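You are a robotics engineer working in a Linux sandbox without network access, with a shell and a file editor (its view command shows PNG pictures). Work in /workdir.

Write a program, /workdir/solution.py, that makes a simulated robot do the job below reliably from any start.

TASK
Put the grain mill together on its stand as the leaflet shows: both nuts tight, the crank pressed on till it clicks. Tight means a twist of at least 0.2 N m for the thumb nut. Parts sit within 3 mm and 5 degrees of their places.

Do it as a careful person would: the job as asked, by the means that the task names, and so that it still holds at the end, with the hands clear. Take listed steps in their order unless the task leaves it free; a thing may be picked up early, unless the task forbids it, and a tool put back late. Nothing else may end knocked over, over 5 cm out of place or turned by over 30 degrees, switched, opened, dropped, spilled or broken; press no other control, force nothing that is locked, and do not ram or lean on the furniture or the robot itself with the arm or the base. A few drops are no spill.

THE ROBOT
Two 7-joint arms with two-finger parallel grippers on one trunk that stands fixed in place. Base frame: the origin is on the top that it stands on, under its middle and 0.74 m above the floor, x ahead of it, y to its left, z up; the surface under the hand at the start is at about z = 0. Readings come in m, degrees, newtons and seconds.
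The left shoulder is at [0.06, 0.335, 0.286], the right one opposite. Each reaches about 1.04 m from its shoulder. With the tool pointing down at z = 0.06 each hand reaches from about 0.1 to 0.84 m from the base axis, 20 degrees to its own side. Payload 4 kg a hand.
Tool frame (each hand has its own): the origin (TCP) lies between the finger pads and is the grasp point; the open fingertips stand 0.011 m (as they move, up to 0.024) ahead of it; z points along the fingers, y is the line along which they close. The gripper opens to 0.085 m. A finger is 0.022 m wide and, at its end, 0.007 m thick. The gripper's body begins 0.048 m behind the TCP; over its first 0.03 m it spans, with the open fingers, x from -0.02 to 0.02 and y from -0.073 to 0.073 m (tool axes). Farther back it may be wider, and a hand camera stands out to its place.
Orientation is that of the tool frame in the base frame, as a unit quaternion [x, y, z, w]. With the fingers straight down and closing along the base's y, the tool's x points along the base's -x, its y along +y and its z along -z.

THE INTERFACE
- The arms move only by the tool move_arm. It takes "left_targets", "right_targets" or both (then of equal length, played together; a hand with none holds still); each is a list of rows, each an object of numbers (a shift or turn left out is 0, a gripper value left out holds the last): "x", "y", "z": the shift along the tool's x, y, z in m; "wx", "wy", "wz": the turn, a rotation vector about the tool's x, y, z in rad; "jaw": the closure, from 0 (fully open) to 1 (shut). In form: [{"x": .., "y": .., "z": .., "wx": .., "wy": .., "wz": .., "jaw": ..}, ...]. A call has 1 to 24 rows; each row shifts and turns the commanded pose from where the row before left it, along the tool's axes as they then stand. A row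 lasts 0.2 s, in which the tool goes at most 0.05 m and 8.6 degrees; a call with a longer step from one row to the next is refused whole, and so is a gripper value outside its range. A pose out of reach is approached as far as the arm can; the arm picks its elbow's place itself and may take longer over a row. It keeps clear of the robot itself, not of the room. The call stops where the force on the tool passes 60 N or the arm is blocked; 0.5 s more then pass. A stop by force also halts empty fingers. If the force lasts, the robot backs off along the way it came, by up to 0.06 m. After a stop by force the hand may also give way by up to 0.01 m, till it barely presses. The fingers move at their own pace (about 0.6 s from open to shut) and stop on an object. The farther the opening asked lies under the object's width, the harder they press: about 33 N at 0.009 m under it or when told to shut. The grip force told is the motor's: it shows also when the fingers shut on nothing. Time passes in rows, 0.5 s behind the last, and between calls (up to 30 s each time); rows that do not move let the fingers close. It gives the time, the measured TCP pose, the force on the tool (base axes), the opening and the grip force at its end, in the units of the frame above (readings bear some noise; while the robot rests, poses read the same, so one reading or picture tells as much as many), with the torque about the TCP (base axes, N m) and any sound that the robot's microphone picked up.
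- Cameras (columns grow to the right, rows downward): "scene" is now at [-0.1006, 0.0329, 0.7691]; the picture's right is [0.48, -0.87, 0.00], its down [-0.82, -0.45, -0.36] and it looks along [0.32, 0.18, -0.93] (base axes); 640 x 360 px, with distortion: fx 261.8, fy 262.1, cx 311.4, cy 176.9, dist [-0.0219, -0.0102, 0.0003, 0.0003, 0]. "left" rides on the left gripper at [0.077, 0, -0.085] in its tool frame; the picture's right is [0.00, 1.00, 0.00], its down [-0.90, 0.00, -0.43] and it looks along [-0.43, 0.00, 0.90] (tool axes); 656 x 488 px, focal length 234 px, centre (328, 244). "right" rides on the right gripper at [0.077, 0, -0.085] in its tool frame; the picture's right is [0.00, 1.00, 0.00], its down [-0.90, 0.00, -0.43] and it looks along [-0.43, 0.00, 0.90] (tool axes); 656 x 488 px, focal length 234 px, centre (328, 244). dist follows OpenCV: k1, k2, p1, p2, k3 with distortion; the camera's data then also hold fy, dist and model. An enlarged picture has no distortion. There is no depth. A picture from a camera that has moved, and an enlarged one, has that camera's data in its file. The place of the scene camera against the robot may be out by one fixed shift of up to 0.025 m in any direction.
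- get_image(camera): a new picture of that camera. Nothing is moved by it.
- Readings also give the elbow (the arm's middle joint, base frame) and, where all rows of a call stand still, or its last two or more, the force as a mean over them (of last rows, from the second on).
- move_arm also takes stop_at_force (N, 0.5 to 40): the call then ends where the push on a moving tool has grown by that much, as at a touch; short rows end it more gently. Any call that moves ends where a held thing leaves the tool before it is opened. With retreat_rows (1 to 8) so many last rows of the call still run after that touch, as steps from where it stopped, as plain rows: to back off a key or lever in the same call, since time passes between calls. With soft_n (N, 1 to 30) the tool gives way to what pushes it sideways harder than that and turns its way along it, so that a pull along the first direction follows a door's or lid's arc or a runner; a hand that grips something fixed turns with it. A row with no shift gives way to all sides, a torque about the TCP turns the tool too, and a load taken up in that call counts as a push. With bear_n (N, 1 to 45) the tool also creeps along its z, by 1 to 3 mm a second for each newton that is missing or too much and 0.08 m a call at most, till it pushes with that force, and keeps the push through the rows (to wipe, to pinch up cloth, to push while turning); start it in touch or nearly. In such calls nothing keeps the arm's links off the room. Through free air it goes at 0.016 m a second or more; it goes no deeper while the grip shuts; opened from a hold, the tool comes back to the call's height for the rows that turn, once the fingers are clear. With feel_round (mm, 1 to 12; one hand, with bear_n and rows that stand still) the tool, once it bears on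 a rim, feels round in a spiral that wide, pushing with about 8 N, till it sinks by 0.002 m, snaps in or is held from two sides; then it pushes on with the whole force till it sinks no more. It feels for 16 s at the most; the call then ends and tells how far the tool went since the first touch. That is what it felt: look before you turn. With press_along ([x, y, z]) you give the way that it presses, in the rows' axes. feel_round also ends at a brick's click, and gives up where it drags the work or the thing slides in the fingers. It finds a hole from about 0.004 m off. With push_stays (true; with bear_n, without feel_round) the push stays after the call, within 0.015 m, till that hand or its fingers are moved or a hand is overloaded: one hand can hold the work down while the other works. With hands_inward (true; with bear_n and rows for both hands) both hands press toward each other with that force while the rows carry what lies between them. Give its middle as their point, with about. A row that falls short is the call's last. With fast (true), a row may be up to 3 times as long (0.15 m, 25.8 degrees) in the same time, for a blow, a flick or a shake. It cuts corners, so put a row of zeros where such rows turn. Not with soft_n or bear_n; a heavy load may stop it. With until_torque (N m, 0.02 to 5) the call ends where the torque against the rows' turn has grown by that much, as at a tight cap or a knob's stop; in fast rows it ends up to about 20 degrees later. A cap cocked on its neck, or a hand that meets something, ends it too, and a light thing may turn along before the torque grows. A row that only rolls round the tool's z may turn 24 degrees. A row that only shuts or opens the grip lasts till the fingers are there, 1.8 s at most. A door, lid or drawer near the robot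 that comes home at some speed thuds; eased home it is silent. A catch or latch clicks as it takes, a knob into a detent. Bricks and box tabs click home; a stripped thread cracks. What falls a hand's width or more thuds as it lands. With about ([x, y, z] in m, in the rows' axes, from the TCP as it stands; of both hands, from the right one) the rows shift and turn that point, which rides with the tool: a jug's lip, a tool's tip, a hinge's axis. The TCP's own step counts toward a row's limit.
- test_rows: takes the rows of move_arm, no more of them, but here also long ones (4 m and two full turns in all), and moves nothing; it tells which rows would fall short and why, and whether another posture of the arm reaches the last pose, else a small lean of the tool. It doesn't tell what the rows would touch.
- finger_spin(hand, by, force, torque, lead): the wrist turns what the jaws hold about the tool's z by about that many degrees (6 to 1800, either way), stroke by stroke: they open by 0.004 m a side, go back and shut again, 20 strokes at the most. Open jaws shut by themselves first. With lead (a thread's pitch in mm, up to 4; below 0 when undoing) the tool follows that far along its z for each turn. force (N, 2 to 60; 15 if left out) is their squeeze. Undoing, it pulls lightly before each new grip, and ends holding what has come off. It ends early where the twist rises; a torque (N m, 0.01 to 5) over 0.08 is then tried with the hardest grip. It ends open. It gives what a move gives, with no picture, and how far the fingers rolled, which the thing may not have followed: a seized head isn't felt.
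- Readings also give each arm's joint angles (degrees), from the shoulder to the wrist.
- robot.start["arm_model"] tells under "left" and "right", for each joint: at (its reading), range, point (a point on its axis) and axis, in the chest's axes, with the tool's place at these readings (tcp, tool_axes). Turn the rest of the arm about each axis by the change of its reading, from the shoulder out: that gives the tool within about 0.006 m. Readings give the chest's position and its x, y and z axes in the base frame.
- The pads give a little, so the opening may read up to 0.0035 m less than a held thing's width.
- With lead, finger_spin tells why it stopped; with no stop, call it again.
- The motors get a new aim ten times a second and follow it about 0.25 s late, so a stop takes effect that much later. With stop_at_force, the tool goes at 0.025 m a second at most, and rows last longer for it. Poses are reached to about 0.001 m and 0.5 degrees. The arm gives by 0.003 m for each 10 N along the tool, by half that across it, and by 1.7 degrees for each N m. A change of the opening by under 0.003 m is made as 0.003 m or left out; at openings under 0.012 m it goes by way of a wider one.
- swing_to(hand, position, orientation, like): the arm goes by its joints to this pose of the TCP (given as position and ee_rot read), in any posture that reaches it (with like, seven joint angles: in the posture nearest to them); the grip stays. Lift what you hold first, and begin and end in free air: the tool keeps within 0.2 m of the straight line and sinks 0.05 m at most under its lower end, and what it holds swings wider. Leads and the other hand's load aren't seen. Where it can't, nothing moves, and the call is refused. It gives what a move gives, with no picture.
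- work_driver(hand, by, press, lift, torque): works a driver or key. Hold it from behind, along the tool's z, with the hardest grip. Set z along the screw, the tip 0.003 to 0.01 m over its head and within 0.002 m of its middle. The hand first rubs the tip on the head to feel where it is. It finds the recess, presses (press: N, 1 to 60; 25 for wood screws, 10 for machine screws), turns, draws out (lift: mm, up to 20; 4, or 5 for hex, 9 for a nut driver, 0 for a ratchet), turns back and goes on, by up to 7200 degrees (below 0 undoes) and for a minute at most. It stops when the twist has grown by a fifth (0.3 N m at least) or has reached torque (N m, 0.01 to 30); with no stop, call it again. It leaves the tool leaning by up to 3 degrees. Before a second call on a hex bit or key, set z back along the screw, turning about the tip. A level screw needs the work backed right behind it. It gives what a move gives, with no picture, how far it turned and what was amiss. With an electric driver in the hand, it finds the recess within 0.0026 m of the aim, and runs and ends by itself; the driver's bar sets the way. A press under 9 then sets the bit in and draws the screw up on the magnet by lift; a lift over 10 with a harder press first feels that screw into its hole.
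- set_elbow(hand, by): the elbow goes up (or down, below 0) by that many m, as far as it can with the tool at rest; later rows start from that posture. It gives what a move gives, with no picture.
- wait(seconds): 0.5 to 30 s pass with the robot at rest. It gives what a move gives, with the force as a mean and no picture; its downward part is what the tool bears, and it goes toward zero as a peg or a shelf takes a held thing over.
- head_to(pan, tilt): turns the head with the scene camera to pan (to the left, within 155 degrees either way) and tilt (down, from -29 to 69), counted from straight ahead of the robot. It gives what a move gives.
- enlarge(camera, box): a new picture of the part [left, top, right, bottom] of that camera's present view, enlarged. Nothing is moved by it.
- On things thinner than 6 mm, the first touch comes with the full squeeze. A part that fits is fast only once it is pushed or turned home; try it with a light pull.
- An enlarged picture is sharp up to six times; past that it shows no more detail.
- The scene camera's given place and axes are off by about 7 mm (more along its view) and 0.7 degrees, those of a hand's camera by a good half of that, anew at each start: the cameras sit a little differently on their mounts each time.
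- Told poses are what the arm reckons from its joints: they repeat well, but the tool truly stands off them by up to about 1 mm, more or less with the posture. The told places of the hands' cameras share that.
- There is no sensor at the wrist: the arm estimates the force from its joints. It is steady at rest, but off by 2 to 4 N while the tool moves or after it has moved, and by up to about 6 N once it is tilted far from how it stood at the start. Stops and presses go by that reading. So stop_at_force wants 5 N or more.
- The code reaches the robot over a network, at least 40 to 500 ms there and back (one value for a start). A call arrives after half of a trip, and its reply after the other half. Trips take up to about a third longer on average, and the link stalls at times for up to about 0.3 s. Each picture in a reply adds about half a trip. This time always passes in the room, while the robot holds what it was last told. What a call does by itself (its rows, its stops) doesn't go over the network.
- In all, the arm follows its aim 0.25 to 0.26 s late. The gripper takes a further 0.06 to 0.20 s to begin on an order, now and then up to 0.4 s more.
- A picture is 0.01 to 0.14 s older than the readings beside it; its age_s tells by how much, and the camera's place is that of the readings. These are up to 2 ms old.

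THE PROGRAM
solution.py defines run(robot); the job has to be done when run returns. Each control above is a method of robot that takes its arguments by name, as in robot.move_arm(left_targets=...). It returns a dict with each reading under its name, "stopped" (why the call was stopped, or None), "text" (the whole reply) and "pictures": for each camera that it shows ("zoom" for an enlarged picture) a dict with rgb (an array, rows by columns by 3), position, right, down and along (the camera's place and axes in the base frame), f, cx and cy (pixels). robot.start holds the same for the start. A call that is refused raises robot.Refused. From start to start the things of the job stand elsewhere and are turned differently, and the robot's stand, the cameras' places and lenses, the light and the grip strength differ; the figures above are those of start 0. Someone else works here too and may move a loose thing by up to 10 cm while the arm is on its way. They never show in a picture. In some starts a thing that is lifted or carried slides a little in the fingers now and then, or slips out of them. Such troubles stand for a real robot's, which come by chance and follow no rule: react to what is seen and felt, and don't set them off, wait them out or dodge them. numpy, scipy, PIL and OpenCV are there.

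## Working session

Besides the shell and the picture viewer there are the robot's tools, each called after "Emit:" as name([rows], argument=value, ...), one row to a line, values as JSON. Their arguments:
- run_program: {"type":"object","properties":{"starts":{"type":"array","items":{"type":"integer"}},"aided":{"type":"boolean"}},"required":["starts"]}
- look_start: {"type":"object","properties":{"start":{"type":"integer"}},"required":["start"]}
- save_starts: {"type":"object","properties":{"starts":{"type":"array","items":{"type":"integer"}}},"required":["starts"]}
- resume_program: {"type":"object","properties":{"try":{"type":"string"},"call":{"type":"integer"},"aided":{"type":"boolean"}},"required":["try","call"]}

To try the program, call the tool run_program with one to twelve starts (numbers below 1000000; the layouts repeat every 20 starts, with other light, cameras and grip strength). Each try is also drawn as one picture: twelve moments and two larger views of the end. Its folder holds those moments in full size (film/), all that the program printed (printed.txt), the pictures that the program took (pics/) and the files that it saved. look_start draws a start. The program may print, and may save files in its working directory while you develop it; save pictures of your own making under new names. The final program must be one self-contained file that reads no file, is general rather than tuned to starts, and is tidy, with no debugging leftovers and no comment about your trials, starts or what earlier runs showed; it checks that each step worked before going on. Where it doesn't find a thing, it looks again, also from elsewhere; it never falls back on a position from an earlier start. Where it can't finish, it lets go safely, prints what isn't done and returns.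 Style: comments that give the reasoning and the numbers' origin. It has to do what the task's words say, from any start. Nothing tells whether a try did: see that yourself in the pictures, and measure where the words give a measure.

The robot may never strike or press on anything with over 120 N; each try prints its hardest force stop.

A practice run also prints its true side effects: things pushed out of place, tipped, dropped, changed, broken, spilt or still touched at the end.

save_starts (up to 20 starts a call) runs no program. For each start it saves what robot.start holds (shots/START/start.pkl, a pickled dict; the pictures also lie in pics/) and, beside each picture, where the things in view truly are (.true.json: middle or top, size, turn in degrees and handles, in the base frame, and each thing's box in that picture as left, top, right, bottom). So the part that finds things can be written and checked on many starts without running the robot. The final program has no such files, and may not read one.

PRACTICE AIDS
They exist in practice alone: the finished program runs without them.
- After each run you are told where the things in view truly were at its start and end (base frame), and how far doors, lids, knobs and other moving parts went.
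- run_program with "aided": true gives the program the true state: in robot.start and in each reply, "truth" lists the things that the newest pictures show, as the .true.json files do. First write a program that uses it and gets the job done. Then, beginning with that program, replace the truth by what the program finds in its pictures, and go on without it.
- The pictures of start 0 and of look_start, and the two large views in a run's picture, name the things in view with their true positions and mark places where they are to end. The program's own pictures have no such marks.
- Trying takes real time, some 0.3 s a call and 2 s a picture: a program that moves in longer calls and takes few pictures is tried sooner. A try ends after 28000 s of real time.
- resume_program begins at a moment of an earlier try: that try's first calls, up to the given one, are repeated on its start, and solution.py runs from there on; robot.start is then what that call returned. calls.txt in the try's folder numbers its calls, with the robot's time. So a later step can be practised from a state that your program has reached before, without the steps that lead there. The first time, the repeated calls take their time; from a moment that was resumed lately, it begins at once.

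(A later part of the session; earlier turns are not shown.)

```bash
cd /workdir; cat src/30_view.py src/50_arm.py
```

```text
# ----------------------------------------------------------------------------------------------
# Pictures, and fitting a shape's edges to them
# ----------------------------------------------------------------------------------------------

class View:
    """A picture without distortion, with its camera's pose T (x right, y down, z along the view)."""

    def __init__(self, picture, mount=None):
        self.picture = picture
        self.rgb = np.ascontiguousarray(picture["rgb"])
        axes = np.column_stack([picture["right"], picture["down"], picture["along"]])
        self.told = pose(Rotation.from_matrix(axes).as_matrix(), picture["position"])
        self.T = self.told if mount is None else self.told @ mount
        self.f = float(picture["f"])
        self.centre = np.array([picture["cx"], picture["cy"]], float) - PIXEL_CENTRE
        self.size = np.array(self.rgb.shape[1::-1])
        self.covers, self.maps = [], {}
        # On a log scale an edge is as strong in the shade as in the light; the offset keeps the
        # grain of the darkest parts from growing with it.
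        self.tone = cv2.GaussianBlur(np.log(self.rgb.astype(np.float32) + 25), (0, 0), 0.8)

    @property
    def eye(self):
        return self.T[:3, 3]

    def pixels(self, in_camera):
        return self.centre + self.f * in_camera[..., :2] / np.maximum(in_camera[..., 2:], 1e-3)

    def project(self, points):
        return self.pixels(apply(inv(self.T), points))

    def rays(self, pixels):
        xy = (np.asarray(pixels, float) - self.centre) / self.f
        return unit(np.concatenate([xy, np.ones(xy.shape[:-1] + (1,))], axis=-1) @ self.T[:3, :3].T)

    def on_level(self, pixels, z):
        way = self.rays(pixels)
        return self.eye + way * (z - self.eye[2]) / way[..., 2:]

    def scale(self, point):
        """Pixels per m at a point."""
        return self.f / max(apply(inv(self.T), point)[2], 0.02)

    def holds(self, pixels, margin=0):
        return np.all((pixels >= margin) & (pixels <= self.size - 1 - margin), axis=-1)

    def sample(self, pixels, image=None):
        xy = np.asarray(pixels, np.float32)
        flat = xy.reshape(-1, xy.shape[-2], 2)
        out = cv2.remap(self.tone if image is None else image, flat, None, cv2.INTER_LINEAR, borderMode=cv2.BORDER_REPLICATE)
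        return out.reshape(xy.shape[:-1] + (-1,))


PIXEL_CENTRE = 0.5


class Trace:
    """The edges of a shape that show in a view, and the picture's edges across each of them."""

    def __init__(self, view, shape, T, reach, others=(), spacing=7.0):
        self.view = view
        step = spacing / view.scale(apply(T, shape.middle))
        local, ways = shape.edges(apply(inv(T), view.eye), step)
        points = apply(T, local)
        at = view.project(points)
        own = in_sight(points, view.eye, [(shape, T)])
        keep = own & view.holds(at, 3) & (apply(inv(view.T), points)[:, 2] > 0.02)
        keep[keep] = in_sight(points[keep], view.eye, list(others) + view.covers)
        self.keep, self.share = keep, keep.sum() / max(own.sum(), 1)
        self.local, self.at = local[keep], at[keep]
        along = unit(view.project(apply(T, self.local + 0.1 * MM * ways[keep])) - self.at)
        self.normal = np.column_stack([-along[:, 1], along[:, 0]])
        self.offsets = np.arange(-np.ceil(reach) - 1, np.ceil(reach) + 1.1)
        self.strength = np.zeros((len(self.at), len(self.offsets)))
        if len(self.at):
            # Three lines side by side average the grain away.
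            across = self.at[:, None] + self.offsets[None, :, None] * self.normal[:, None]
            half = 0.5 * self.normal[:, None]
            slope = sum(view.sample(across + k * along[:, None] + half) - view.sample(across + k * along[:, None] - half)
                        for k in (-1.5, 0, 1.5)) / 3
            self.strength = np.sqrt((slope ** 2).mean(axis=2))

    def match(self):
        """For each sample the nearest clear edge: its offset in pixels and a weight from 0 to 1."""
        s = self.strength
        if not len(s):
            return np.zeros(0), np.zeros(0)
        left, mid, right = s[:, :-2], s[:, 1:-1], s[:, 2:]
        offsets = self.offsets[1:-1]
        merit = np.where((mid >= left) & (mid > right), clarity(mid), 0) * np.exp(-(offsets / offsets[-1]) ** 2)
        rows, best = np.arange(len(s)), merit.argmax(axis=1)
        a, b, c = left[rows, best], mid[rows, best], right[rows, best]
        fine = np.clip(0.5 * (a - c) / np.minimum(a - 2 * b + c, -1e-9), -0.5, 0.5)
        return offsets[best] + fine, np.where(merit[rows, best] > 0, clarity(b), 0)


def clarity(strength):
    """0 for wood grain and noise (under about 0.015 a pixel on the log scale), 1 for a clear edge."""
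    return strength ** 2 / (strength ** 2 + 0.035 ** 2)


def fit(views, shape, T, freedom, reach, others=(), frame=None):
    """Move a shape so that its edges lie on those of the views.

    freedom: how far it may be off along and about the axes of `frame` (three shifts in m, three turns
    in degrees; 0 holds it). reach: how far the edges may lie off at first, in m.
    Gives the pose and the share of its edges that were found."""
    frame = T @ shift(*shape.middle) if frame is None else frame
    sigma = np.r_[freedom[:3], np.radians(freedom[3:])]
    free = np.flatnonzero(sigma)
    x, rest = np.zeros(len(free)), inv(frame) @ T

    def posed(x):
        v = np.zeros(6)
        v[free] = x * sigma[free]
        return frame @ twist(v) @ rest

    widest = max(2.0, reach * max(v.scale(apply(T, shape.middle)) for v in views))
    for pixels in np.geomspace(widest, 2.0, 2 + int(np.log2(widest / 2) * 1.5)):
        traces = [Trace(v, shape, posed(x), pixels, others) for v in views]
        found = [t.match() for t in traces]
        offset, weight = np.concatenate([f[0] for f in found]), np.concatenate([f[1] for f in found])
        if len(offset) < 8:
            return posed(x), 0.0

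        def miss(x):
            P = posed(x)
            return np.concatenate([np.sum((t.view.project(apply(P, t.local)) - t.at) * t.normal, 1) for t in traces]) - offset

        x, r = descend(miss, x, weight, max(pixels / 3, 0.7))
    return posed(x), float(np.mean(weight * np.exp(-(r / 1.3) ** 2)))


def descend(miss, x, weight, spread):
    """Least squares that lets go of misses beyond `spread` pixels; x has a prior of 0 with a sigma of 1.
    Neighbouring samples err together, so each counts as if it were good to 1.2 pixels only."""
    r = miss(x)
    J = np.column_stack([(miss(x + 1e-3 * e) - r) / 1e-3 for e in np.eye(len(x))] + [np.zeros((len(r), 0))])
    for _ in range(6):
        w = weight / (1 + (r / spread) ** 2) ** 2 / 1.2 ** 2
        step = np.linalg.solve(J.T @ (J * w[:, None]) + np.eye(len(x)), -J.T @ (w * r) - x)
        x, r = x + step, r + J @ step
    return x, r


def edge_maps(tone):
    """How clear an edge each pixel has, across each of eight directions."""
    gx, gy = cv2.Sobel(tone, cv2.CV_32F, 1, 0) / 8, cv2.Sobel(tone, cv2.CV_32F, 0, 1) / 8
    xx, xy, yy = (gx * gx).mean(2), (gx * gy).mean(2), (gy * gy).mean(2)
    maps = []
    for a in np.arange(8) * np.pi / 8:
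        c, s = np.float32(np.cos(a)), np.float32(np.sin(a))
        across = np.maximum(c * c * xx + 2 * c * s * xy + s * s * yy, 0)
        maps.append(clarity(np.sqrt(across)) * (across / (xx + yy + 1e-9)) ** 3)
    return maps


def slide(view, shape, T, reach, others=(), along=None):
    """Search a reach (m) round a pose for the shift at which most edges agree. The shape keeps to the
    plane whose normal is `along` (level, if left out). Gives the pose and its agreement."""
    middle = apply(T, shape.middle)
    shrink = min(1.0, 2500 / view.scale(middle), 50 / (reach * view.scale(middle)))
    shrink = 2.0 ** (np.floor(np.log2(shrink) * 2) / 2)
    if shrink not in view.maps:
        small = cv2.resize(view.tone, None, fx=shrink, fy=shrink, interpolation=cv2.INTER_AREA)
        view.maps[shrink] = np.pad(edge_maps(small), ((0, 0), (52, 52), (52, 52)), constant_values=0.05)
    maps, r = view.maps[shrink], int(np.clip(reach * view.scale(middle) * shrink, 1, 50))
    trace = Trace(view, shape, T, 0, others, spacing=4 / shrink)
    if len(trace.at) < 8:
        return T, 0.0
    ways = np.round(np.arctan2(trace.normal[:, 1], trace.normal[:, 0]) * 8 / np.pi).astype(int) % 8
    total = np.zeros((2 * r + 1, 2 * r + 1), np.float32)
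    for (u, v), k in zip(np.round((trace.at + 0.5) * shrink - 0.5).astype(int) + 52, ways):
        total += maps[k, v - r:v + r + 1, u - r:u + r + 1]
    total = cv2.GaussianBlur(total, (0, 0), 0.7) / len(ways)
    v, u = np.unravel_index(total.argmax(), total.shape)
    seen = apply(T, trace.local.mean(0))
    way = view.rays(view.project(seen) + np.array([u - r, v - r]) / shrink)
    normal = UP if along is None else along
    return shift(*(view.eye + way * ((seen - view.eye) @ normal) / (way @ normal) - seen)) @ T, float(total[v, u])


# ----------------------------------------------------------------------------------------------
# One arm: its joints, its moves and its camera
# ----------------------------------------------------------------------------------------------

# Fingers down, closing along the base's y, the camera on the robot's side of the hand.
DOWN = pose(np.diag([-1.0, 1.0, -1.0]))
FULL_OPENING = 85 * MM


def tip_ahead(opening):
    """How far the fingertips stand ahead of the TCP. Each finger rides on a 57.5 mm link that stands
    37 mm out when open, which gives the 11 to 24 mm of the robot's description."""
    out = 37 * MM - (FULL_OPENING - opening) / 2
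    return np.sqrt((57.5 * MM) ** 2 - out ** 2) - 33 * MM


class Chain:
    """An arm's kinematics, for many postures at once. Joint angles in degrees."""

    def __init__(self, model, chest):
        self.zero = np.array(model["at"], float)
        self.low, self.high = np.array(model["range"], float).T
        self.points = np.array(model["point"], float) + chest
        self.axes = unit(np.array(model["axis"], float))
        self.tool = pose(Rotation.from_matrix(np.array(model["tool_axes"]).T).as_matrix(), np.array(model["tcp"]) + chest)
        self.cross = np.array([np.cross(np.eye(3), a) for a in self.axes])

    def forward(self, q):
        """The tool's poses, and the joints' points and axes."""
        a = np.radians(np.atleast_2d(q) - self.zero)
        T = np.tile(np.eye(4), (len(a), 1, 1))
        points, axes = [], []
        for i, K in enumerate(self.cross):
            points.append(T[:, :3, :3] @ self.points[i] + T[:, :3, 3])
            axes.append(T[:, :3, :3] @ self.axes[i])
            step = np.tile(np.eye(4), (len(a), 1, 1))
            step[:, :3, :3] += np.sin(a[:, i])[:, None, None] * K + (1 - np.cos(a[:, i]))[:, None, None] * (K @ K)
            step[:, :3, 3] = self.points[i] - step[:, :3, :3] @ self.points[i]
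            T = T @ step
        return T @ self.tool, np.stack(points, 1), np.stack(axes, 1)

    def follow(self, q, goals, swivel_free=True):
        """The postures that reach the goals from q by the least motion, and how much room (degrees)
        they leave to the joints' ends and to the stretched elbow and wrist; -1 where out of reach."""
        q = np.array(q, float)
        use = np.array([1, 1, 1 if swivel_free else 0, 1, 1, 1, 1.0])
        for _ in range(14):
            T, points, axes = self.forward(q)
            miss = np.hstack([goals[:, :3, 3] - T[:, :3, 3],
                              0.3 * Rotation.from_matrix(goals[:, :3, :3] @ T[:, :3, :3].transpose(0, 2, 1)).as_rotvec()])
            if np.abs(miss).max() < 0.2 * MM:
                break
            J = np.concatenate([np.cross(axes, T[:, None, :3, 3] - points), 0.3 * axes], axis=2) * use[:, None]
            step = np.degrees(J @ np.linalg.solve(J.transpose(0, 2, 1) @ J + 1e-4 * np.eye(6), miss[..., None]))[..., 0]
            q += step * np.minimum(1, 30 / np.maximum(np.abs(step).max(1, keepdims=True), 1e-9))
        return q, np.where(np.abs(miss).max(1) < MM, self.room(q), -1.0)

    def room(self, q):
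        return np.minimum(np.minimum(q - self.low, self.high - q).min(1), np.minimum(q[:, 3] - 18, np.abs(q[:, 5]) - 4))

    def solve(self, goals, swivel=0.0):
        """Postures with the elbow up, or swivelled aside by joint 3, and their room."""
        wrist = goals[:, :3, 3] - goals[:, :3, 2] * np.linalg.norm(self.tool[:3, 3] - self.points[5]) - self.points[1]
        side = np.sign(self.axes[0, 2])
        q = np.tile([0.0, 25, swivel, 90, 0, 65, 0], (len(goals), 1))
        q[:, 0] = side * np.degrees(np.arctan2(wrist[:, 1], wrist[:, 0])) + 0.7 * swivel
        T = self.forward(q)[0]
        roll = np.arctan2(np.sum(goals[:, :3, 0] * T[:, :3, 1], 1), np.sum(goals[:, :3, 0] * T[:, :3, 0], 1))
        q[:, 6] = np.degrees(roll) * np.sign(self.axes[6] @ self.tool[:3, 2])
        q, room = self.follow(q, goals, swivel_free=False)
        reached = (room != -1)
        q = wrap(q)
        return q, np.where(reached, self.room(q), -1.0)


class Arm:
    def __init__(self, robot, name):
        self.robot, self.name = robot, name
        self.chain = Chain(robot.start["arm_model"][name], np.array(robot.start["chest position"]))
        self.mount = np.eye(4)          # the camera's true pose against its told one
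        self.read(robot.start)
        self.aim = self.T               # the commanded pose, from which rows count
        self.told_camera = inv(self.T) @ View(robot.start["pictures"][name]).told
        self.rested = True

    def read(self, reply):
        n = self.name
        self.reply = reply
        self.T = pose(Rotation.from_quat(reply[n + "_ee_rot"]).as_matrix(), reply[n + "_position"])
        self.q = np.array(reply[n + "_joint angles"], float)
        self.force = np.array(reply[n + "_wrist_force"], float)
        self.torque = np.array(reply[n + "_torque"], float)
        self.opening = reply[n + "_width"]
        self.squeeze = reply[n + "_grasp_force"]
        return reply

    def rows(self, goals, pace, roll=8.0):
        """Rows along straight lines from the commanded pose through the goals."""
        rows, at = [], self.aim
        for goal in goals:
            way, spin = goal[:3, 3] - at[:3, 3], log_rot(at[:3, :3].T @ goal[:3, :3])
            n = int(max(1, np.ceil(np.linalg.norm(way) / pace), np.ceil(np.degrees(np.linalg.norm(spin)) / roll)))
            for k in range(n):
                axes = at[:3, :3] @ exp_rot(spin * k / n)
                rows.append(dict(zip(("x", "y", "z", "wx", "wy", "wz"), map(float, np.r_[axes.T @ way, spin] / n))))
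            at = goal
        return rows

    def send(self, rows, **how):
        for first in range(0, len(rows), 24):
            reply = self.read(self.robot.move_arm(**{self.name + "_targets": rows[first:first + 24]}, **how))
            if reply["stopped"]:
                break
        self.rested = False
        return reply

    def move(self, *goals, pace=0.03, **how):
        """Go straight through the goals, at most `pace` m a row. Tells why it stopped, or None."""
        stopped = self.send(self.rows(goals, pace), **how)["stopped"]
        self.aim = self.T if stopped or "bear_n" in how else goals[-1]
        return stopped

    def swing(self, goal, like):
        self.read(self.robot.swing_to(hand=self.name, position=goal[:3, 3].tolist(), like=[float(a) for a in like],
                                      orientation=Rotation.from_matrix(goal[:3, :3]).as_quat().tolist()))
        self.aim, self.rested = self.T if self.reply["stopped"] else goal, False
        return self.reply["stopped"]

    def jaw(self, opening):
        self.send([dict(jaw=float(np.clip(1 - opening / FULL_OPENING, 0, 1)))])

    def rest(self):
        """The arm creeps on for about half a second after a move, and a picture is older than its readings."""
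        if not self.rested:
            self.read(self.robot.wait(seconds=0.5))
            self.rested = True

    def camera(self, T=None):
        return (self.T if T is None else T) @ self.told_camera @ self.mount

    def look(self, points=None):
        """A picture: the whole view, or enlarged (six times at most) so that it just holds the points."""
        self.rest()
        if points is None:
            return View(self.robot.get_image(camera=self.name)["pictures"][self.name], self.mount)
        whole = View(self.robot.start["pictures"][self.name])
        at = np.clip(whole.pixels(apply(inv(self.camera()), points)), 0, whole.size)
        half = whole.size * np.clip((np.ptp(at, axis=0) / whole.size).max(), 1 / 6, 0.99) / 2
        middle = np.clip((at.min(0) + at.max(0)) / 2, half, whole.size - half)
        box = [float(v) for v in np.r_[middle - half, middle + half]]
        return View(self.robot.enlarge(camera=self.name, box=box)["pictures"]["zoom"], self.mount)
```

```bash
cd /workdir; cat dev/dv.py dev/m_stand.py dev/m_parts.py dev/e5.py
```

```text
import glob, json, pickle, sys, os, time
ROOT='/workdir/'
def load_src(upto='99'):
    return ''.join(open(f).read() for f in sorted(glob.glob(ROOT+'src/*.py')) if os.path.basename(f)[:2]<=upto)
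exec(compile(load_src(os.environ.get('UPTO','89')),'src','exec'))
np.set_printoptions(precision=4,suppress=True,linewidth=200)
from PIL import Image
def loadpic(path):
    d=json.load(open(path[:-4]+'.json'))
    for k in ('position','right','down','along'): d[k]=np.array(d[k])
    d['rgb']=np.array(Image.open(path).convert('RGB'))
    return d
def overlay(view, things, k=2, gamma=0.7, crop=None):
    im=cv2.resize((255*(view.rgb/255.)**gamma).astype(np.uint8),None,fx=k,fy=k,interpolation=cv2.INTER_CUBIC)
    pts=[]
    for shape,T in things:
        tr=Trace(view,shape,T,2,others=[t for t in things if t[0] is not shape or t[1] is not T],spacing=5)
        o,w=tr.match()
        for p,oo,ww in zip(tr.at,o,w):
            col=(0,255,0) if abs(oo)<1 and ww>0.3 else (255,0,255)
            cv2.circle(im,tuple(np.round(((p+.5)*k-.5)*4).astype(int)),4,col,-1,cv2.LINE_AA,2)
        pts.append(tr.at)
    if crop:
        p=np.vstack(pts)*k
        if len(p):
            lo=np.maximum(p.min(0)-20,0).astype(int);hi=(p.max(0)+20).astype(int)
            im=im[lo[1]:hi[1],lo[0]:hi[0]]
    return im
def grid(ims,cols,out='/tmp/m.png',cell=None,rot=True,labels=None):
    if cell:
        ims=[cv2.resize(i,None,fx=min(cell[0]/i.shape[1],cell[1]/i.shape[0]),fy=min(cell[0]/i.shape[1],cell[1]/i.shape[0]),interpolation=cv2.INTER_AREA) for i in ims]
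    h=max(i.shape[0] for i in ims);w=max(i.shape[1] for i in ims)
    W=np.zeros((h*((len(ims)+cols-1)//cols),w*cols,3),np.uint8)
    for n,i in enumerate(ims):
        i=np.ascontiguousarray(i[::-1,::-1] if rot else i)
        if labels: cv2.putText(i,str(labels[n]),(3,13),0,0.45,(255,255,0),1,cv2.LINE_AA)
        W[n//cols*h:n//cols*h+i.shape[0],n%cols*w:n%cols*w+i.shape[1]]=i
    cv2.imwrite(out,W[...,::-1])

def fit_dims(make, dims, views, Ts, free, cam_prior=(0.001,0.004), reaches=(8,5,3,2,2), groups=None, others=(), verbose=True, T0=None):
    """free dims + per-view object pose correction (in the camera frame)."""
    dims=dict(dims); corr=[np.zeros(6) for _ in views]
    Ts=[T.copy() for T in Ts]; T0=T0 or [T.copy() for T in Ts]
    groups=list(range(len(views))) if groups is None else groups
    Ts=[Ts[groups.index(g)] for g in groups]
    for reach in reaches:
        sh=make(**dims); data=[]
        for v,T in zip(views,Ts):
            tr=Trace(v,sh,T,reach,others,spacing=5); o,w=tr.match()
            step=5/v.scale(apply(T,sh.middle)); eye=apply(inv(T),v.eye)
            base=sh.edges(eye,step)[0]; D=[]
            for k in free:
                for eps in (1e-5,-1e-5):
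                    d2=dict(dims); d2[k]+=eps
                    p=make(**d2).edges(eye,step)[0]
                    if len(p)==len(base): break
                D.append(((p-base)/eps)[tr.keep])
            data.append((tr,o,w,np.array(D).reshape(len(free),len(o),3)))
        nf=len(free); x=np.zeros(nf+6*(max(groups)+1))
        for it in range(6):
            H=np.zeros((len(x),len(x)));g=np.zeros(len(x)); allr=[]
            for i,(v,T,(tr,o,w,D)) in enumerate(zip(views,Ts,data)):
                def res(y):
                    loc=tr.local+np.tensordot(y[:nf],D,1)
                    return ((v.project(apply(T@twist(y[nf:]),loc))-tr.at)*tr.normal).sum(1)-o
                idx=np.r_[np.arange(nf),nf+6*groups[i]+np.arange(6)]
                y=x[idx]; r=res(y)
                J=np.column_stack([(res(y+1e-6*e)-r)/1e-6 for e in np.eye(len(y))])
                c=max(reach/3,0.6); ww=w/(1+(r/c)**2)**2/ (0.5**2*6)
                H[np.ix_(idx,idx)]+=J.T@(J*ww[:,None]); g[idx]+=J.T@(ww*r)
                cur=inv(T0[i])@T@twist(y[nf:]); e=np.r_[cur[:3,3],log_rot(cur[:3,:3])]
                pw=1/np.repeat(cam_prior,3)**2 if len(cam_prior)==2 else 1/np.array(cam_prior)**2
                H[idx[nf:],idx[nf:]]+=pw; g[idx[nf:]]+=pw*e
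                allr.append(r[w>0.4])
            H[np.arange(nf),np.arange(nf)]+=1/2.0**2; g[:nf]+=x[:nf]/2.0**2
            x-=np.linalg.solve(H,g)
        for k,d in zip(free,x[:nf]): dims[k]+=d
        Ts=[T@twist(x[nf+6*groups[i]:nf+6*groups[i]+6]) for i,T in enumerate(Ts)]
    sd=np.sqrt(np.diag(np.linalg.inv(H)))[:nf]
    if verbose:
        print(', '.join(f'{k}={dims[k]:.2f}(±{s:.2f})' for k,s in zip(free,sd)))
        print('med res',[round(float(np.median(abs(r))),2) for r in allr])
    return dims,Ts
exec(open('/workdir/dev/dv.py').read())
def stand(deck=72,dx0=-44.5,dx1=44.7,dy=61.7,pz=10,px0=-116.3,px1=50.6,py=70.4,ro=34.9,ri=30.4,rc=32.2,rz=77,rz2=75,ho=12.1,hi=8.3,hc=9.3,hz=72,hz2=71,posty=52,postr=3,tr=2.2,top=184,s1=-61.7,s2=-103.2,sy=59.5,sr=4,sz=11.2,slot=32.5,lz=62,laby=30.4,lz0=62.3,lz1=71.5,bar=4,well=19):
    S=[Block((dx0,-dy,lz),(dx1,dy,deck),'w',rims=lambda x,y,z:z>deck-1 or (x<dx0+1 and abs(y)>dy-1)),
       Block((dx0,slot,pz),(dx1,dy,lz),'w',rims=lambda x,y,z: x<dx0+1 and pz+1<z<lz-1),
       Block((dx0,-slot,pz),(dx1,-dy,lz),'w',rims=lambda x,y,z: x<dx0+1 and pz+1<z<lz-1),
       Block((dx0-0.1,-laby,lz0),(dx0,laby,lz1),'y',rims=lambda x,y,z: x<dx0-0.08),
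       Block((px0,-py,0),(px1,py,pz),'w'),
       Lathe([(ri,deck),(ro,deck),(ro,rz),(rc,rz),(ri,rz2)],'s',rims=[2,3,4],walls=False),
       Lathe([(hi,hz-8),(ho,hz-8),(ho,hz+.01),(hc,hz+.01),(hi,hz2)],'s',rims=[2,3],walls=False)]
    for y in (-1,1):
        S.append(Lathe([(0,deck),(postr,deck),(postr,top-0.8),(tr,top),(0,top)],'s',at=(0,y*posty,0),rims=[3]))
        for x in (s1,s2): S.append(Lathe([(0,pz),(sr,pz),(sr,sz),(0,sz)],'s',at=(x,y*sy,0),rims=[2],walls=False))
    return Shape(*S)
M=twist(np.array([-0.0051,-0.0017,0.0065,-0.0035,0.0011,-0.0035]))
if __name__=='__main__':
    import inspect
    dims={k:float(p.default) for k,p in inspect.signature(stand).parameters.items()}
    log=pickle.load(open('runs/004_start0/log.pkl','rb'))
    st=[View(e['pic'],M) for e in log if e['tag']=='stand']; se=[View(e['pic'],M) for e in log if e['tag']=='seat']
    T=shift(0.3813,0.0502,0)@turn('z',-0.17)
    P='runs/003_start0/pics/'
    ex=[View(loadpic(P+f'{n}_zoom.png'),M) for n in ('016','017','019','028')]
    ex+=[View(loadpic(P+f'{n}_zoom.png'),M) for n in ('020','022','024','030')]
    V=st+se+ex; G=list(range(11))*2+[11,11,11,12,11,11,11,12]
    dims.update(deck=74,pz=10,rz=79.6,rz2=77.6,hz=74,hz2=73,top=185,sz=12,lz=64,lz0=64,lz1=73.7,px0=-117.3,py=71.5,sy=59.8,s2=-103.7)
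    T=shift(0.382,0.0503,0)@turn('z',-0.12); T0=[T]*len(V)
    d,Ts=fit_dims(stand,dims,V,T0,[],cam_prior=(0.001,0.004),reaches=(8,6,5,3),groups=G,T0=T0)
    free=[k for k in dims if k not in('well','hi','hz2','bar','lz','deck')]
    d,Ts=fit_dims(stand,d,V,Ts,free,cam_prior=(0.001,0.004),reaches=(8,6,4,3,3,2,2),groups=G,T0=T0)
    for t in Ts[:11]+Ts[22:26]: print(t[:3,3],np.degrees(log_rot(t[:3,:3])))
    grid([overlay(V[i],[(stand(**d),Ts[i])],k=2,crop=True) for i in (23,24,26,27,11,15)],3,cell=(520,400))
exec(open('/workdir/dev/dv.py').read())
import inspect
def hand_cover(w):
    w=w/MM; t=tip_ahead(w*MM)/MM; S=[]
    for s in (-1,1):
        S+= [Block((-11.5,s*(w/2-0.3),t-38),(11.5,s*(w/2+8),t+0.5),'f'),Block((-14,s*(w/2+1),t-70),(14,s*(w/2+33),t-36),'f'),Block((-8,s*w/2,t-40),(8,s*(w/2+14),t-6),'f')]
    S.append(Block((-20,-73,-100),(20,73,-47),'f'))
    return Shape(*S)
def bush(ro=11.6,rs=8.1,zs=8,ri=5.3,rc=6.8,zc=16.5,h=18,cs=0.8): return Shape(Lathe([(ri,0),(rs-cs,0),(rs,cs),(rs,zs),(ro,zs),(ro,h),(rc,h),(ri,zc)],'w'))
def nut(ro=12.8,rs=6,zs=4,ri=3,h=14): return Shape(Lathe([(ri,0),(rs,0),(rs,zs),(ro,zs),(ro,h),(ri,h)],'w'))
def spacer(ro=9.6,ri=5.3,rc=6.6,zc=7.7,h=9): return Shape(Lathe([(ri,0),(ro,0),(ro,h),(rc,h),(ri,zc)],'w'))
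def ring(ro=25.3,ri=19.5,rc=21.5,zc=22,h=24): return Shape(Lathe([(ri,0),(ro,0),(ro,h),(rc,h),(ri,zc)],'w'))
def setr(ro=15.7,ri=5.8,h=10): return Shape(Lathe([(ri,0),(ro,0),(ro,h),(ri,h)],'w'))
def cone(ro=16.3,rt=10.3,ri=5.8,h=26): return Shape(Lathe([(ri,0),(ro,0),(rt,h),(ri,h)],'w'))
def housing(ro=29.7,ri=25.7,rc=27.3,zc=36.4,rl=21.5,zl=26,h=38): return Shape(Lathe([(rl,0),(ro,0),(ro,h),(rc,h),(ri,zc),(ri,zl),(rl,zl)],'w'))
def hopper(ro=44,ri=40.3,zb=38,zi=38,rn=29.8,zn=18,rni=25.8,zni=18,h=46): return Shape(Lathe([(rni,0),(rn,0),(rn,zn),(ro,zb),(ro,h),(ri,h),(ri,zi),(rni,zni)],'w'))
def spindle(r=5,rc=9,z0=16,z1=21,h=134,c=1.5,cb=1): return Shape(Lathe([(0,0),(r-cb,0),(r,cb),(r,z0),(rc,z0),(rc,z1),(r,z1),(r,h-c),(r-c,h),(0,h)],'w'))
def bridge(l=64,w=13,h=10,y=52,r=3.6,rm=8.5):
    return Shape(Block((-l,-w,0),(l,w,h),'g'),*[Lathe([(rr,h+.01),(rr+.01,h+.01)],'g',at=(x,0,0),rims=[0],walls=False) for x,rr in((-y,r),(0,rm),(y,r))])
def crank(rh=11,hh=18,rs=5.3,b0=1,b1=6,bw=8,bl=81,k=72,kr0=7,kr=12,kz=22,kr2=11,kz2=32,kt=6,h=37,rsc=7):
    return Shape(Lathe([(0,14),(rs,14),(rs,1.5),(rsc,0),(rh,0),(rh,hh),(0,hh)],'s'),Block((8,-bw,b0),(bl,bw,b1),'s'),Lathe([(0,b1),(kr0,b1),(kr,kz),(kr2,kz2),(kt,h),(0,h)],'r',at=(k,0,0),rims=[4]))
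def binn(l=42,w=30,h=46,t=4,kr=8,kz=28,kl=16):
    return Shape(Block((-l,-w,0),(l,w,4),'b',rims=lambda x,y,z:z<1),Block((-l,-w,0),(l,-w+t,h),'b',rims=lambda x,y,z:z>h-1 and abs(x)<1 or abs(y)>w-1 and 1<z<h-1),Block((-l,w,0),(l,w-t,h),'b',rims=lambda x,y,z:z>h-1 and abs(x)<1 or abs(y)>w-1 and 1<z<h-1),
      Block((-l,-w,0),(-l+t,w,h),'b',rims=lambda x,y,z:z>h-1 and abs(y)<1),Block((l,-w,0),(l-t,w,h),'b',rims=lambda x,y,z:z>h-1 and abs(y)<1))
ML=twist(np.array([-0.0051,-0.0017,0.0065,-0.0035,0.0011,-0.0035]))
log=pickle.load(open('runs/007_start0/log.pkl','rb')); D={e['tag']:e for e in log}
P3='runs/003_start0/pics/'
J={'bush':(bush,(0.184,-0.13,0),['047'],'right'),'nut':(nut,(0.244,-0.126,0),['023'],'right'),'spacer':(spacer,(0.243,0.024,0),['022','050'],None),'ring':(ring,(0.168,-0.016,0),['049'],'right'),
'set':(setr,(0.315,-0.223,0),[],'right'),'cone':(cone,(0.466,0.107,0),['031'],None),'housing':(housing,(0.306,0.397,0),['035','040'],'left'),'hopper':(hopper,(0.433,0.307,0),['034','041'],'left'),
'spindle':(spindle,(0.428,-0.196,0.014),['056','057','060','021'],'right'),'bridge':(bridge,(0.296,0.163,0),['024','036'],'left'),'crank':(crank,None,['032','052','061'],'right'),'bin':(binn,(0.149,0.1965,0),['039'],'right')}
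ims=[];labs=[]
for name in sys.argv[1:]:
    make,p,ex,hold=J[name]
    dims={k:float(q.default) for k,q in inspect.signature(make).parameters.items()}; sh=make(**dims)
    T=shift(*p) if p else None
    if name=='bridge': T=T@turn('z',-6)
    if name=='bin': T=T@turn('z',-4)
    if name=='crank': T=shift(0.429,-0.084,0.012)@turn('z',-120)@turn('x',88)@shift(-0.0365,0,-0.0185)
    V=[];Ts=[]
    for n in ex:
        V.append(View(loadpic(P3+n+'_zoom.png'),ML if n<'045' else None)); Ts.append(T)
    tags=[name+' table'] if name!='spacer' else []
    if hold and name!='bin': tags+=[name+' side0',name+' side-22']+([name+' held'] if name not in('spindle','crank') else [])
    for t in tags:
        e=D[t]; v=View(e['pic'],ML if e['hand']=='left' else None); V.append(v)
        Tt=T
        if 'table' not in t:
            Tt=e['T'][hold]@inv(D[name+' gripped']['T'][hold])@T
            if name=='crank': Tt=Tt
        Ts.append(Tt); v.hand=(hand_cover(e['w'][hold or 'left']),e['T'][hold or 'left'])
    T2=[]
    for v,T_ in zip(V,Ts):
        a,s=slide(v,sh,T_,0.012,along=v.T[:3,2])
        if hasattr(v,'hand'): v.covers=[(v.hand[0],a@inv(T_)@v.hand[1])]
        a,s=fit([v],sh,a,(.006,.006,.006,1.5,1.5,1.5),0.001); T2.append(a)
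    keep={'bush':'h','nut':'h','spacer':'h','ring':'h','set':'h','cone':'h','housing':'h','hopper':'ro','spindle':'h','bridge':'l','crank':'h','bin':'w'}[name]
    print(name)
    d,T3=fit_dims(make,dims,V,T2,[k for k in dims if k!=keep and not(name=='bin' and k[0]=='k')],cam_prior=(0.003,0.015),reaches=(8,6,4,3,2,2))
    for v,t in list(zip(V,T3))[:5]: ims.append(overlay(v,[(make(**d),t)],k=1,crop=True)); labs.append(name)
grid(ims,7,cell=(270,230),labels=labs)
import pickle
np.set_printoptions(precision=4, suppress=True, linewidth=200)
def run(robot):
    A = {n: Arm(robot, n) for n in ('left', 'right')}
    log = []
    def ball(P, r): return np.array(P) + r * np.vstack([np.eye(3), -np.eye(3)])
    def shot(a, P, r, tag):
        v = a.look(ball(P, r))
        log.append(dict(tag=tag, hand=a.name, pic=v.picture, T={n: b.T for n, b in A.items()}, w={n: b.opening for n, b in A.items()}))
    def sw(a, T):
        best = max((a.chain.solve(T[None], s) + (s,) for s in (0, -30, 30, -60, 60)), key=lambda r: min(r[1][0], 15) - abs(r[2]) / 30)
        st = a.swing(T, best[0][0]); print('swing', a.name, T[:3, 3], best[0][0].round(), best[1].round(), '->', a.q.round(), st)
    park = {'left': shift(0.3, 0.45, 0.36) @ DOWN, 'right': shift(0.3, -0.45, 0.36) @ DOWN}
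    jobs = [('bush', 'right', 0.184, -0.13, 0, 0.009, 0.024), ('nut', 'right', 0.244, -0.126, 0, 0.006, 0.026), ('spacer', 'right', 0.243, 0.024, 0, 0.002, 0.02),
            ('ring', 'right', 0.168, -0.016, 0, 0.01, 0.051), ('set', 'right', 0.315, -0.223, 0, 0.002, 0.032), ('spindle', 'right', 0.428, -0.196, 0, 0.115, 0.01),
            ('crank', 'right', 0.4345, -0.0885, -30, 0.004, 0.03),
            ('cone', 'left', 0.466, 0.107, 0, 0.002, 0.034), ('housing', 'left', 0.306, 0.397, 90, 0.022, 0.06), ('hopper', 'left', 0.433, 0.307 - 0.043, 0, 0.040, 0.003),
            ('bin', 'left', 0.141, 0.207, 86, 0.025, 0.06), ('bridge', 'left', 0.296, 0.163, -6, 0.002, 0.026)]
    for name, h, x, y, yaw, ztip, w in jobs:
        if name == 'bin': h = 'right'
        a = A[h]; b = A['left' if h == 'right' else 'right']; s = 1 if h == 'left' else -1
        if name == 'crank': yaw = -120
        G = shift(x, y, ztip + tip_ahead(w)) @ turn('z', yaw) @ DOWN
        sw(b, park[b.name])
        sw(a, shift(0, 0, 0.3 - G[2, 3]) @ G)
        a.jaw(min(0.085, w + 0.02))
        a.move(shift(0, 0, 0.04) @ G)
        P = np.array([x, y + (0.043 if name == 'hopper' else 0), ztip])
        r = {'hopper': 0.06, 'bin': 0.07, 'bridge': 0.08, 'crank': 0.06}.get(name, max(0.025, w * 0.8))
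        shot(a, P, r, name + ' table')
        print(name, a.move(G, pace=0.005, stop_at_force=10))
        a.jaw(0)
        print('  grip', a.opening, a.squeeze, a.force)
        shot(a, P, r, name + ' gripped')
        print(a.move(shift(0, 0, 0.03) @ G, pace=0.01), a.move(shift(0, 0, 0.32 - G[2, 3]) @ G), a.opening, a.squeeze, a.force)
        H = shift(0.33, 0.06 * s, 0.36) @ turn('z', 90 * s if name not in ('bin', 'bridge', 'crank') else 0) @ DOWN
        sw(a, H)
        Q = apply(H @ inv(G), P); print('  carried', a.opening, a.squeeze, a.force)
        shot(a, Q, r, name + ' held')
        if name == 'spindle': Q = Q + [0, 0, -0.085]
        for el in (0, -22):
            # the other camera, fingers above it, looks level or upward
            Rv = turn('z', -90 * s + 180) @ turn('y', -(90 - el - 25.5 + 20)) @ DOWN
            Rv = turn('z', 90 * s) @ turn('y', -(90 - el - 25.5 + 20)) @ DOWN
            ray = np.array([0, s * np.cos(np.radians(el)), -np.sin(np.radians(el))])
            cam = Q - ray * 0.26
            Tv = pose(Rv[:3, :3], cam - Rv[:3, :3] @ b.told_camera[:3, 3])
            try:
                if el == 0: sw(b, Tv)
                else: print(b.move(Tv), apart(b.T, Tv))
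                shot(b, Q, r, name + f' side{el}')
            except robot.Refused as e: print('refused', e)
        b.move(shift(0, -0.1 * s, 0.08) @ b.T)
        sw(b, park[b.name])
        sw(a, shift(0, 0, 0.32 - G[2, 3]) @ G)
        a.move(shift(0, 0, 0.025) @ G); print('  down', a.move(G, pace=0.004, stop_at_force=8))
        a.jaw(min(0.085, w + 0.02))
        a.move(shift(0, 0, 0.3 - G[2, 3]) @ G)
        pickle.dump(log, open('log.pkl', 'wb'))
```

View /workdir/start0/pics/000_scene.png

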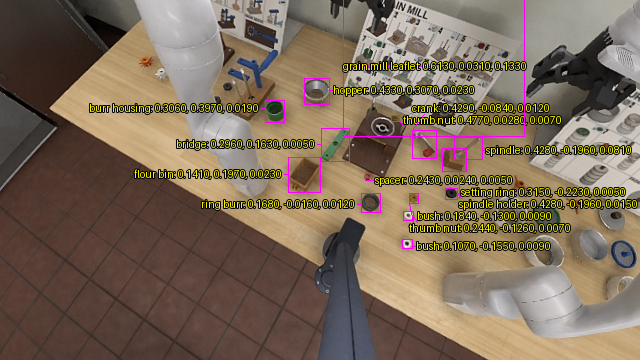

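```bash
cd /workdir; ls shots/0 shots/0/pics runs runs/007_start0 | head -80; python3 - <<'E'
import json,glob
d=json.load(open(glob.glob('shots/0/pics/*scene.true.json')[0]))
print(type(d))
for e in (d if isinstance(d,list) else d.items()): print(e)
E
```

```text
runs:
002_start0
003_start0
004_start0
005_start0
006_start0
007_start0

runs/007_start0:
calls.txt
film
film.png
log.pkl
pics
printed.txt
solution.py

shots/0:
pics
start.pkl

shots/0/pics:
000_left.json
000_left.png
000_left.true.json
000_right.json
000_right.png
000_right.true.json
000_scene.json
000_scene.png
000_scene.true.json
<class 'dict'>
('time_s', 0.0)
('things', [{'name': 'flour bin', 'centre': [0.141, 0.197, 0.023], 'size': [0.06, 0.1, 0.046], 'yaw': -94.0, 'tilt': 0, 'foot_top_z': [0.0, 0.046], 'box': [288, 157, 320, 192]}, {'name': 'bush', 'centre': [0.184, -0.13, 0.009], 'size': [0.024, 0.023, 0.018], 'yaw': -147.0, 'tilt': 0, 'foot_top_z': [0.0, 0.018], 'box': [403, 211, 413, 220]}, {'name': 'spindle', 'centre': [0.428, -0.196, 0.081], 'size': [0.018, 0.018, 0.134], 'yaw': -81.0, 'tilt': 0, 'foot_top_z': [0.014, 0.148], 'box': [454, 137, 482, 159]}, {'name': 'spacer', 'centre': [0.243, 0.024, 0.005], 'size': [0.02, 0.019, 0.009], 'yaw': 146.0, 'tilt': 0, 'foot_top_z': [0.0, 0.009], 'box': [365, 173, 371, 180]}, {'name': 'cone burr', 'centre': [0.466, 0.107, 0.013], 'size': [0.034, 0.032, 0.026], 'yaw': 19.0, 'tilt': 0, 'foot_top_z': [0.0, 0.026]}, {'name': 'burr housing', 'centre': [0.306, 0.397, 0.019], 'size': [0.06, 0.06, 0.038], 'yaw': 127.0, 'tilt': 0, 'foot_top_z': [0.0, 0.038], 'box': [265, 100, 284, 122]}, {'name': 'ring burr', 'centre': [0.168, -0.016, 0.012], 'size': [0.051, 0.051, 0.024], 'yaw': 163.0, 'tilt': 0, 'foot_top_z': [0.0, 0.024], 'box': [361, 193, 380, 212]}, {'name': 'hopper',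 'centre': [0.433, 0.307, 0.023], 'size': [0.088, 0.088, 0.046], 'yaw': -106.0, 'tilt': 0, 'foot_top_z': [0.0, 0.046], 'box': [304, 78, 329, 104]}, {'name': 'bridge', 'centre': [0.296, 0.163, 0.005], 'size': [0.128, 0.026, 0.01], 'yaw': -6.0, 'tilt': 0, 'foot_top_z': [0.0, 0.01], 'box': [321, 128, 349, 161]}, {'name': 'bush', 'centre': [0.107, -0.155, 0.009], 'size': [0.024, 0.023, 0.018], 'yaw': -170.0, 'tilt': 0, 'foot_top_z': [0.0, 0.018], 'box': [402, 239, 412, 248]}, {'name': 'setting ring', 'centre': [0.315, -0.223, 0.005], 'size': [0.032, 0.032, 0.01], 'yaw': 7.0, 'tilt': 0, 'foot_top_z': [0.0, 0.01], 'box': [445, 188, 457, 199]}, {'name': 'thumb nut', 'centre': [0.477, 0.028, 0.007], 'size': [0.026, 0.026, 0.014], 'yaw': -168.0, 'tilt': 0, 'foot_top_z': [0.0, 0.014], 'box': [391, 115, 399, 121]}, {'name': 'thumb nut', 'centre': [0.244, -0.126, 0.007], 'size': [0.026, 0.026, 0.014], 'yaw': 91.0, 'tilt': 0, 'foot_top_z': [0.0, 0.014], 'box': [409, 193, 418, 203]}, {'name': 'crank', 'centre': [0.429, -0.084, 0.012], 'size': [0.095, 0.024, 0.037], 'yaw': -120.0, 'tilt': 88, 'foot_top_z': [-0.002, 0.025], 'box': [412, 130, 436, 158]}, {'name': 'spindle holder', 'centre': [0.428, -0.196, 0.015], 'size': [0.06, 0.06, 0.03], 'yaw': -81.0, 'tilt': 0, 'foot_top_z': [0.0, 0.03], 'box': [442, 148, 466, 171]}, {'name': 'grain mill leaflet', 'centre': [0.613, 0.031, 0.133], 'size': [0.42, 0.193, 0.265], 'yaw': -89.0, 'tilt': 0, 'foot_top_z': [0.0, 0.265], 'box': [343, -8, 524, 136]}])
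```

```bash
cd /workdir; cat > dev/truth.py <<'E'
import json,glob,numpy as np
def truth(s):
    out={}
    for f in sorted(glob.glob(f'/workdir/shots/{s}/pics/*.true.json')):
        for t in json.load(open(f))['things']:
            out[(t['name'],tuple(t['centre']))]=t
    return list(out.values())
if __name__=='__main__':
    for s in range(20):
        T=truth(s); L=[t for t in T if 'leaflet' in t['name']]
        l=L[0] if L else None
        ys=[t['centre'][1] for t in T if 'leaflet' not in t['name']]; xs=[t['centre'][0] for t in T if 'leaflet' not in t['name']]
        g=lambda n:[(t['yaw'],t['tilt']) for t in T if t['name']==n]
        print(s,len(T),l and (l['centre'][:2],l['yaw']),'x',min(xs),max(xs),'y',min(ys),max(ys),'bin',g('flour bin'),'bridge',g('bridge'),'crank',g('crank'))
E
python3 dev/truth.py; python3 - <<'E'
import pickle
d=pickle.load(open('/workdir/shots/3/start.pkl','rb'))
print([ (k,v) for k,v in d.items() if k not in('pictures','arm_model','text')])
for s in range(20):
    d=pickle.load(open(f'/workdir/shots/{s}/start.pkl','rb'))
    print(s,[round(x,3) for x in d['left_position']],[round(x,3) for x in d['right_position']],[round(x,3) for x in d['pictures']['scene']['position']],d['chest position'],[round(x,3) for x in d['arm_model']['left']['point'][0]],round(d['pictures']['left']['f']),round(d['pictures']['right']['f']))
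E
```

```text
0 16 ([0.613, 0.031], -89.0) x 0.107 0.477 y -0.223 0.397 bin [(-94.0, 0)] bridge [(-6.0, 0)] crank [(-120.0, 88)]
1 16 ([0.631, 0.043], -89.0) x 0.116 0.444 y -0.241 0.35 bin [(174.0, 0)] bridge [(-125.0, 0)] crank [(135.0, 88)]
2 16 ([0.611, 0.108], -94.0) x 0.159 0.508 y -0.177 0.482 bin [(177.0, 0)] bridge [(-120.0, 0)] crank [(-62.0, 88)]
3 16 ([0.614, 0.093], -89.0) x 0.134 0.48 y -0.304 0.366 bin [(-99.0, 0)] bridge [(-90.0, 0)] crank [(12.0, 88)]
4 16 ([0.634, 0.05], -90.0) x 0.074 0.49 y -0.301 0.26 bin [(7.0, 0)] bridge [(89.0, 0)] crank [(99.0, 88)]
5 16 ([0.599, 0.129], -89.0) x 0.09 0.458 y -0.34 0.366 bin [(78.0, 0)] bridge [(-121.0, 0)] crank [(90.0, 88)]
6 16 ([0.634, 0.05], -90.0) x 0.121 0.579 y -0.412 0.336 bin [(46.0, 0)] bridge [(-61.0, 0)] crank [(178.0, 88)]
7 16 None x 0.116 0.466 y -0.285 0.45 bin [(28.0, 0)] bridge [(18.0, 0)] crank [(-3.0, 88)]
8 16 ([0.615, -0.001], -93.0) x 0.133 0.527 y -0.355 0.318 bin [(-150.0, 0)] bridge [(87.0, 0)] crank [(-41.0, 88)]
9 16 ([0.609, 0.052], -89.0) x 0.163 0.471 y -0.281 0.31 bin [(-121.0, 0)] bridge [(-76.0, 0)] crank [(20.0, 88)]
10 16 ([0.634, -0.05], -90.0) x 0.18 0.498 y -0.485 0.266 bin [(-44.0, 0)] bridge [(-56.0, 0)] crank [(137.0, 88)]
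11 16 ([0.641, 0.137], -91.0) x 0.103 0.523 y -0.254 0.383 bin [(-51.0, 0)] bridge [(-171.0, 0)] crank [(-3.0, 88)]
12 16 ([0.59, -0.02], -89.0) x 0.121 0.469 y -0.407 0.215 bin [(132.0, 0)] bridge [(-99.0, 0)] crank [(40.0, 88)]
13 16 ([0.626, 0.033], -86.0) x 0.162 0.515 y -0.232 0.345 bin [(132.0, 0)] bridge [(-71.0, 0)] crank [(92.0, 88)]
14 16 ([0.641, 0.194], -90.0) x 0.102 0.525 y -0.198 0.482 bin [(75.0, 0)] bridge [(52.0, 0)] crank [(-41.0, 88)]
15 16 ([0.618, -0.014], -90.0) x 0.13 0.472 y -0.219 0.321 bin [(-76.0, 0)] bridge [(-68.0, 0)] crank [(-123.0, 88)]
16 16 ([0.634, -0.05], -90.0) x 0.107 0.499 y -0.392 0.395 bin [(-32.0, 0)] bridge [(102.0, 0)] crank [(-109.0, 88)]
17 16 ([0.638, 0.137], -91.0) x 0.2 0.482 y -0.266 0.312 bin [(-120.0, 0)] bridge [(137.0, 0)] crank [(169.0, 88)]
18 16 None x 0.151 0.494 y -0.153 0.595 bin [(79.0, 0)] bridge [(-31.0, 0)] crank [(-81.0, 88)]
19 16 None x 0.084 0.567 y -0.647 0.095 bin [(-73.0, 0)] bridge [(-29.0, 0)] crank [(145.0, 88)]
[('stopped', None), ('clock', 0.0), ('left_position', [0.3366, 0.1663, 0.4081]), ('left_ee_rot', [0.003, 1.0, 0.002, -0.001]), ('left_wrist_force', [0.0, 0.0, 0.0]), ('left_torque', [0.0, 0.0, 0.0]), ('left_width', 0.0853), ('left_grasp_force', 0.1), ('left_joint angles', [21.3, 1.5, -9.5, 86.5, 0.4, 92.2, 149.5]), ('left_elbow', [0.0708, 0.3319, 0.7058]), ('right_position', [0.3523, -0.1334, 0.4154]), ('right_ee_rot', [0.0, 1.0, 0.001, 0.0]), ('right_wrist_force', [0.0, 0.0, 0.0]), ('right_torque', [0.0, 0.0, 0.0]), ('right_width', 0.0853), ('right_grasp_force', 0.1), ('right_joint angles', [11.1, 6.5, -26.1, 80.4, 2.8, 93.7, 143.1]), ('right_elbow', [0.1051, -0.3271, 0.7039]), ('chest position', [-0.0001, -0.0001, 0.2858]), ('chest axes', [[1.0, 0.0004, 0.0], [-0.0004, 1.0, 0.0], [0.0, 0.0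, 1.0]]), ('head pan, tilt', [14.6, 62.6])]
0 [0.411, 0.206, 0.359] [0.401, -0.226, 0.362] [np.float64(-0.101), np.float64(0.033), np.float64(0.769)] [0.0, -0.0, 0.2858] [0.06, 0.33, -0.128] 234 234
1 [0.428, 0.168, 0.327] [0.483, -0.248, 0.324] [np.float64(-0.082), np.float64(0.001), np.float64(0.776)] [-0.0002, 0.0001, 0.2859] [0.06, 0.33, -0.128] 234 234
2 [0.421, 0.185, 0.377] [0.337, -0.167, 0.407] [np.float64(-0.083), np.float64(0.036), np.float64(0.782)] [-0.0, 0.0, 0.2859] [0.06, 0.33, -0.128] 234 234
3 [0.337, 0.166, 0.408] [0.352, -0.133, 0.415] [np.float64(-0.084), np.float64(0.02), np.float64(0.777)] [-0.0001, -0.0001, 0.2858] [0.06, 0.33, -0.128] 234 234
4 [0.427, 0.171, 0.35] [0.34, -0.16, 0.417] [np.float64(-0.086), np.float64(0.009), np.float64(0.774)] [0.0002, 0.0, 0.2857] [0.06, 0.33, -0.128] 234 234
5 [0.356, 0.122, 0.375] [0.411, -0.204, 0.379] [np.float64(-0.093), np.float64(-0.02), np.float64(0.771)] [-0.0001, 0.0, 0.2858] [0.06, 0.33, -0.128] 234 234
6 [0.458, 0.045, 0.364] [0.427, -0.459, 0.39] [np.float64(-0.079), np.float64(0.02), np.float64(0.781)] [0.0001, 0.0, 0.2858] [0.06, 0.33, -0.128] 234 234
7 [0.341, 0.159, 0.382] [0.369, -0.074, 0.345] [np.float64(-0.091), np.float64(0.034), np.float64(0.775)] [-0.0, -0.0001, 0.2859] [0.06, 0.33, -0.128] 234 234
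8 [0.454, 0.072, 0.365] [0.324, -0.192, 0.409] [np.float64(-0.083), np.float64(-0.006), np.float64(0.776)] [-0.0001, -0.0, 0.2858] [0.06, 0.33, -0.128] 234 234
9 [0.357, 0.119, 0.415] [0.426, -0.172, 0.358] [np.float64(-0.088), np.float64(0.003), np.float64(0.772)] [0.0001, 0.0001, 0.2857] [0.06, 0.33, -0.128] 234 234
10 [0.541, -0.051, 0.333] [0.394, -0.487, 0.324] [np.float64(-0.093), np.float64(-0.026), np.float64(0.772)] [-0.0, -0.0001, 0.286] [0.06, 0.33, -0.128] 234 234
11 [0.421, 0.183, 0.371] [0.356, -0.124, 0.405] [np.float64(-0.084), np.float64(0.01), np.float64(0.776)] [0.0001, 0.0, 0.2858] [0.06, 0.33, -0.128] 234 234
12 [0.538, -0.077, 0.302] [0.316, -0.442, 0.426] [np.float64(-0.094), np.float64(0.017), np.float64(0.769)] [-0.0001, -0.0001, 0.286] [0.06, 0.33, -0.128] 234 234
13 [0.335, 0.172, 0.42] [0.356, -0.12, 0.396] [np.float64(-0.08), np.float64(0.014), np.float64(0.778)] [-0.0, -0.0001, 0.2858] [0.06, 0.33, -0.128] 234 234
14 [0.416, 0.196, 0.355] [0.364, -0.096, 0.361] [np.float64(-0.088), np.float64(0.012), np.float64(0.773)] [-0.0001, -0.0002, 0.2859] [0.06, 0.33, -0.128] 234 234
15 [0.359, 0.112, 0.423] [0.325, -0.19, 0.426] [np.float64(-0.094), np.float64(0.014), np.float64(0.769)] [0.0, -0.0, 0.2858] [0.06, 0.33, -0.128] 234 234
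16 [0.436, 0.147, 0.34] [0.412, -0.204, 0.385] [np.float64(-0.084), np.float64(-0.008), np.float64(0.775)] [0.0, -0.0001, 0.2859] [0.06, 0.33, -0.128] 234 234
17 [0.349, 0.142, 0.383] [0.344, -0.153, 0.397] [np.float64(-0.085), np.float64(0.017), np.float64(0.776)] [-0.0, 0.0, 0.2857] [0.06, 0.33, -0.128] 234 234
18 [0.348, 0.464, 0.378] [0.376, -0.018, 0.302] [np.float64(-0.086), np.float64(0.022), np.float64(0.776)] [0.0, 0.0, 0.2858] [0.06, 0.33, -0.128] 234 234
19 [0.54, -0.064, 0.302] [0.39, -0.505, 0.332] [np.float64(-0.086), np.float64(-0.04), np.float64(0.782)] [0.0, -0.0, 0.2857] [0.06, 0.33, -0.128] 234 234
```

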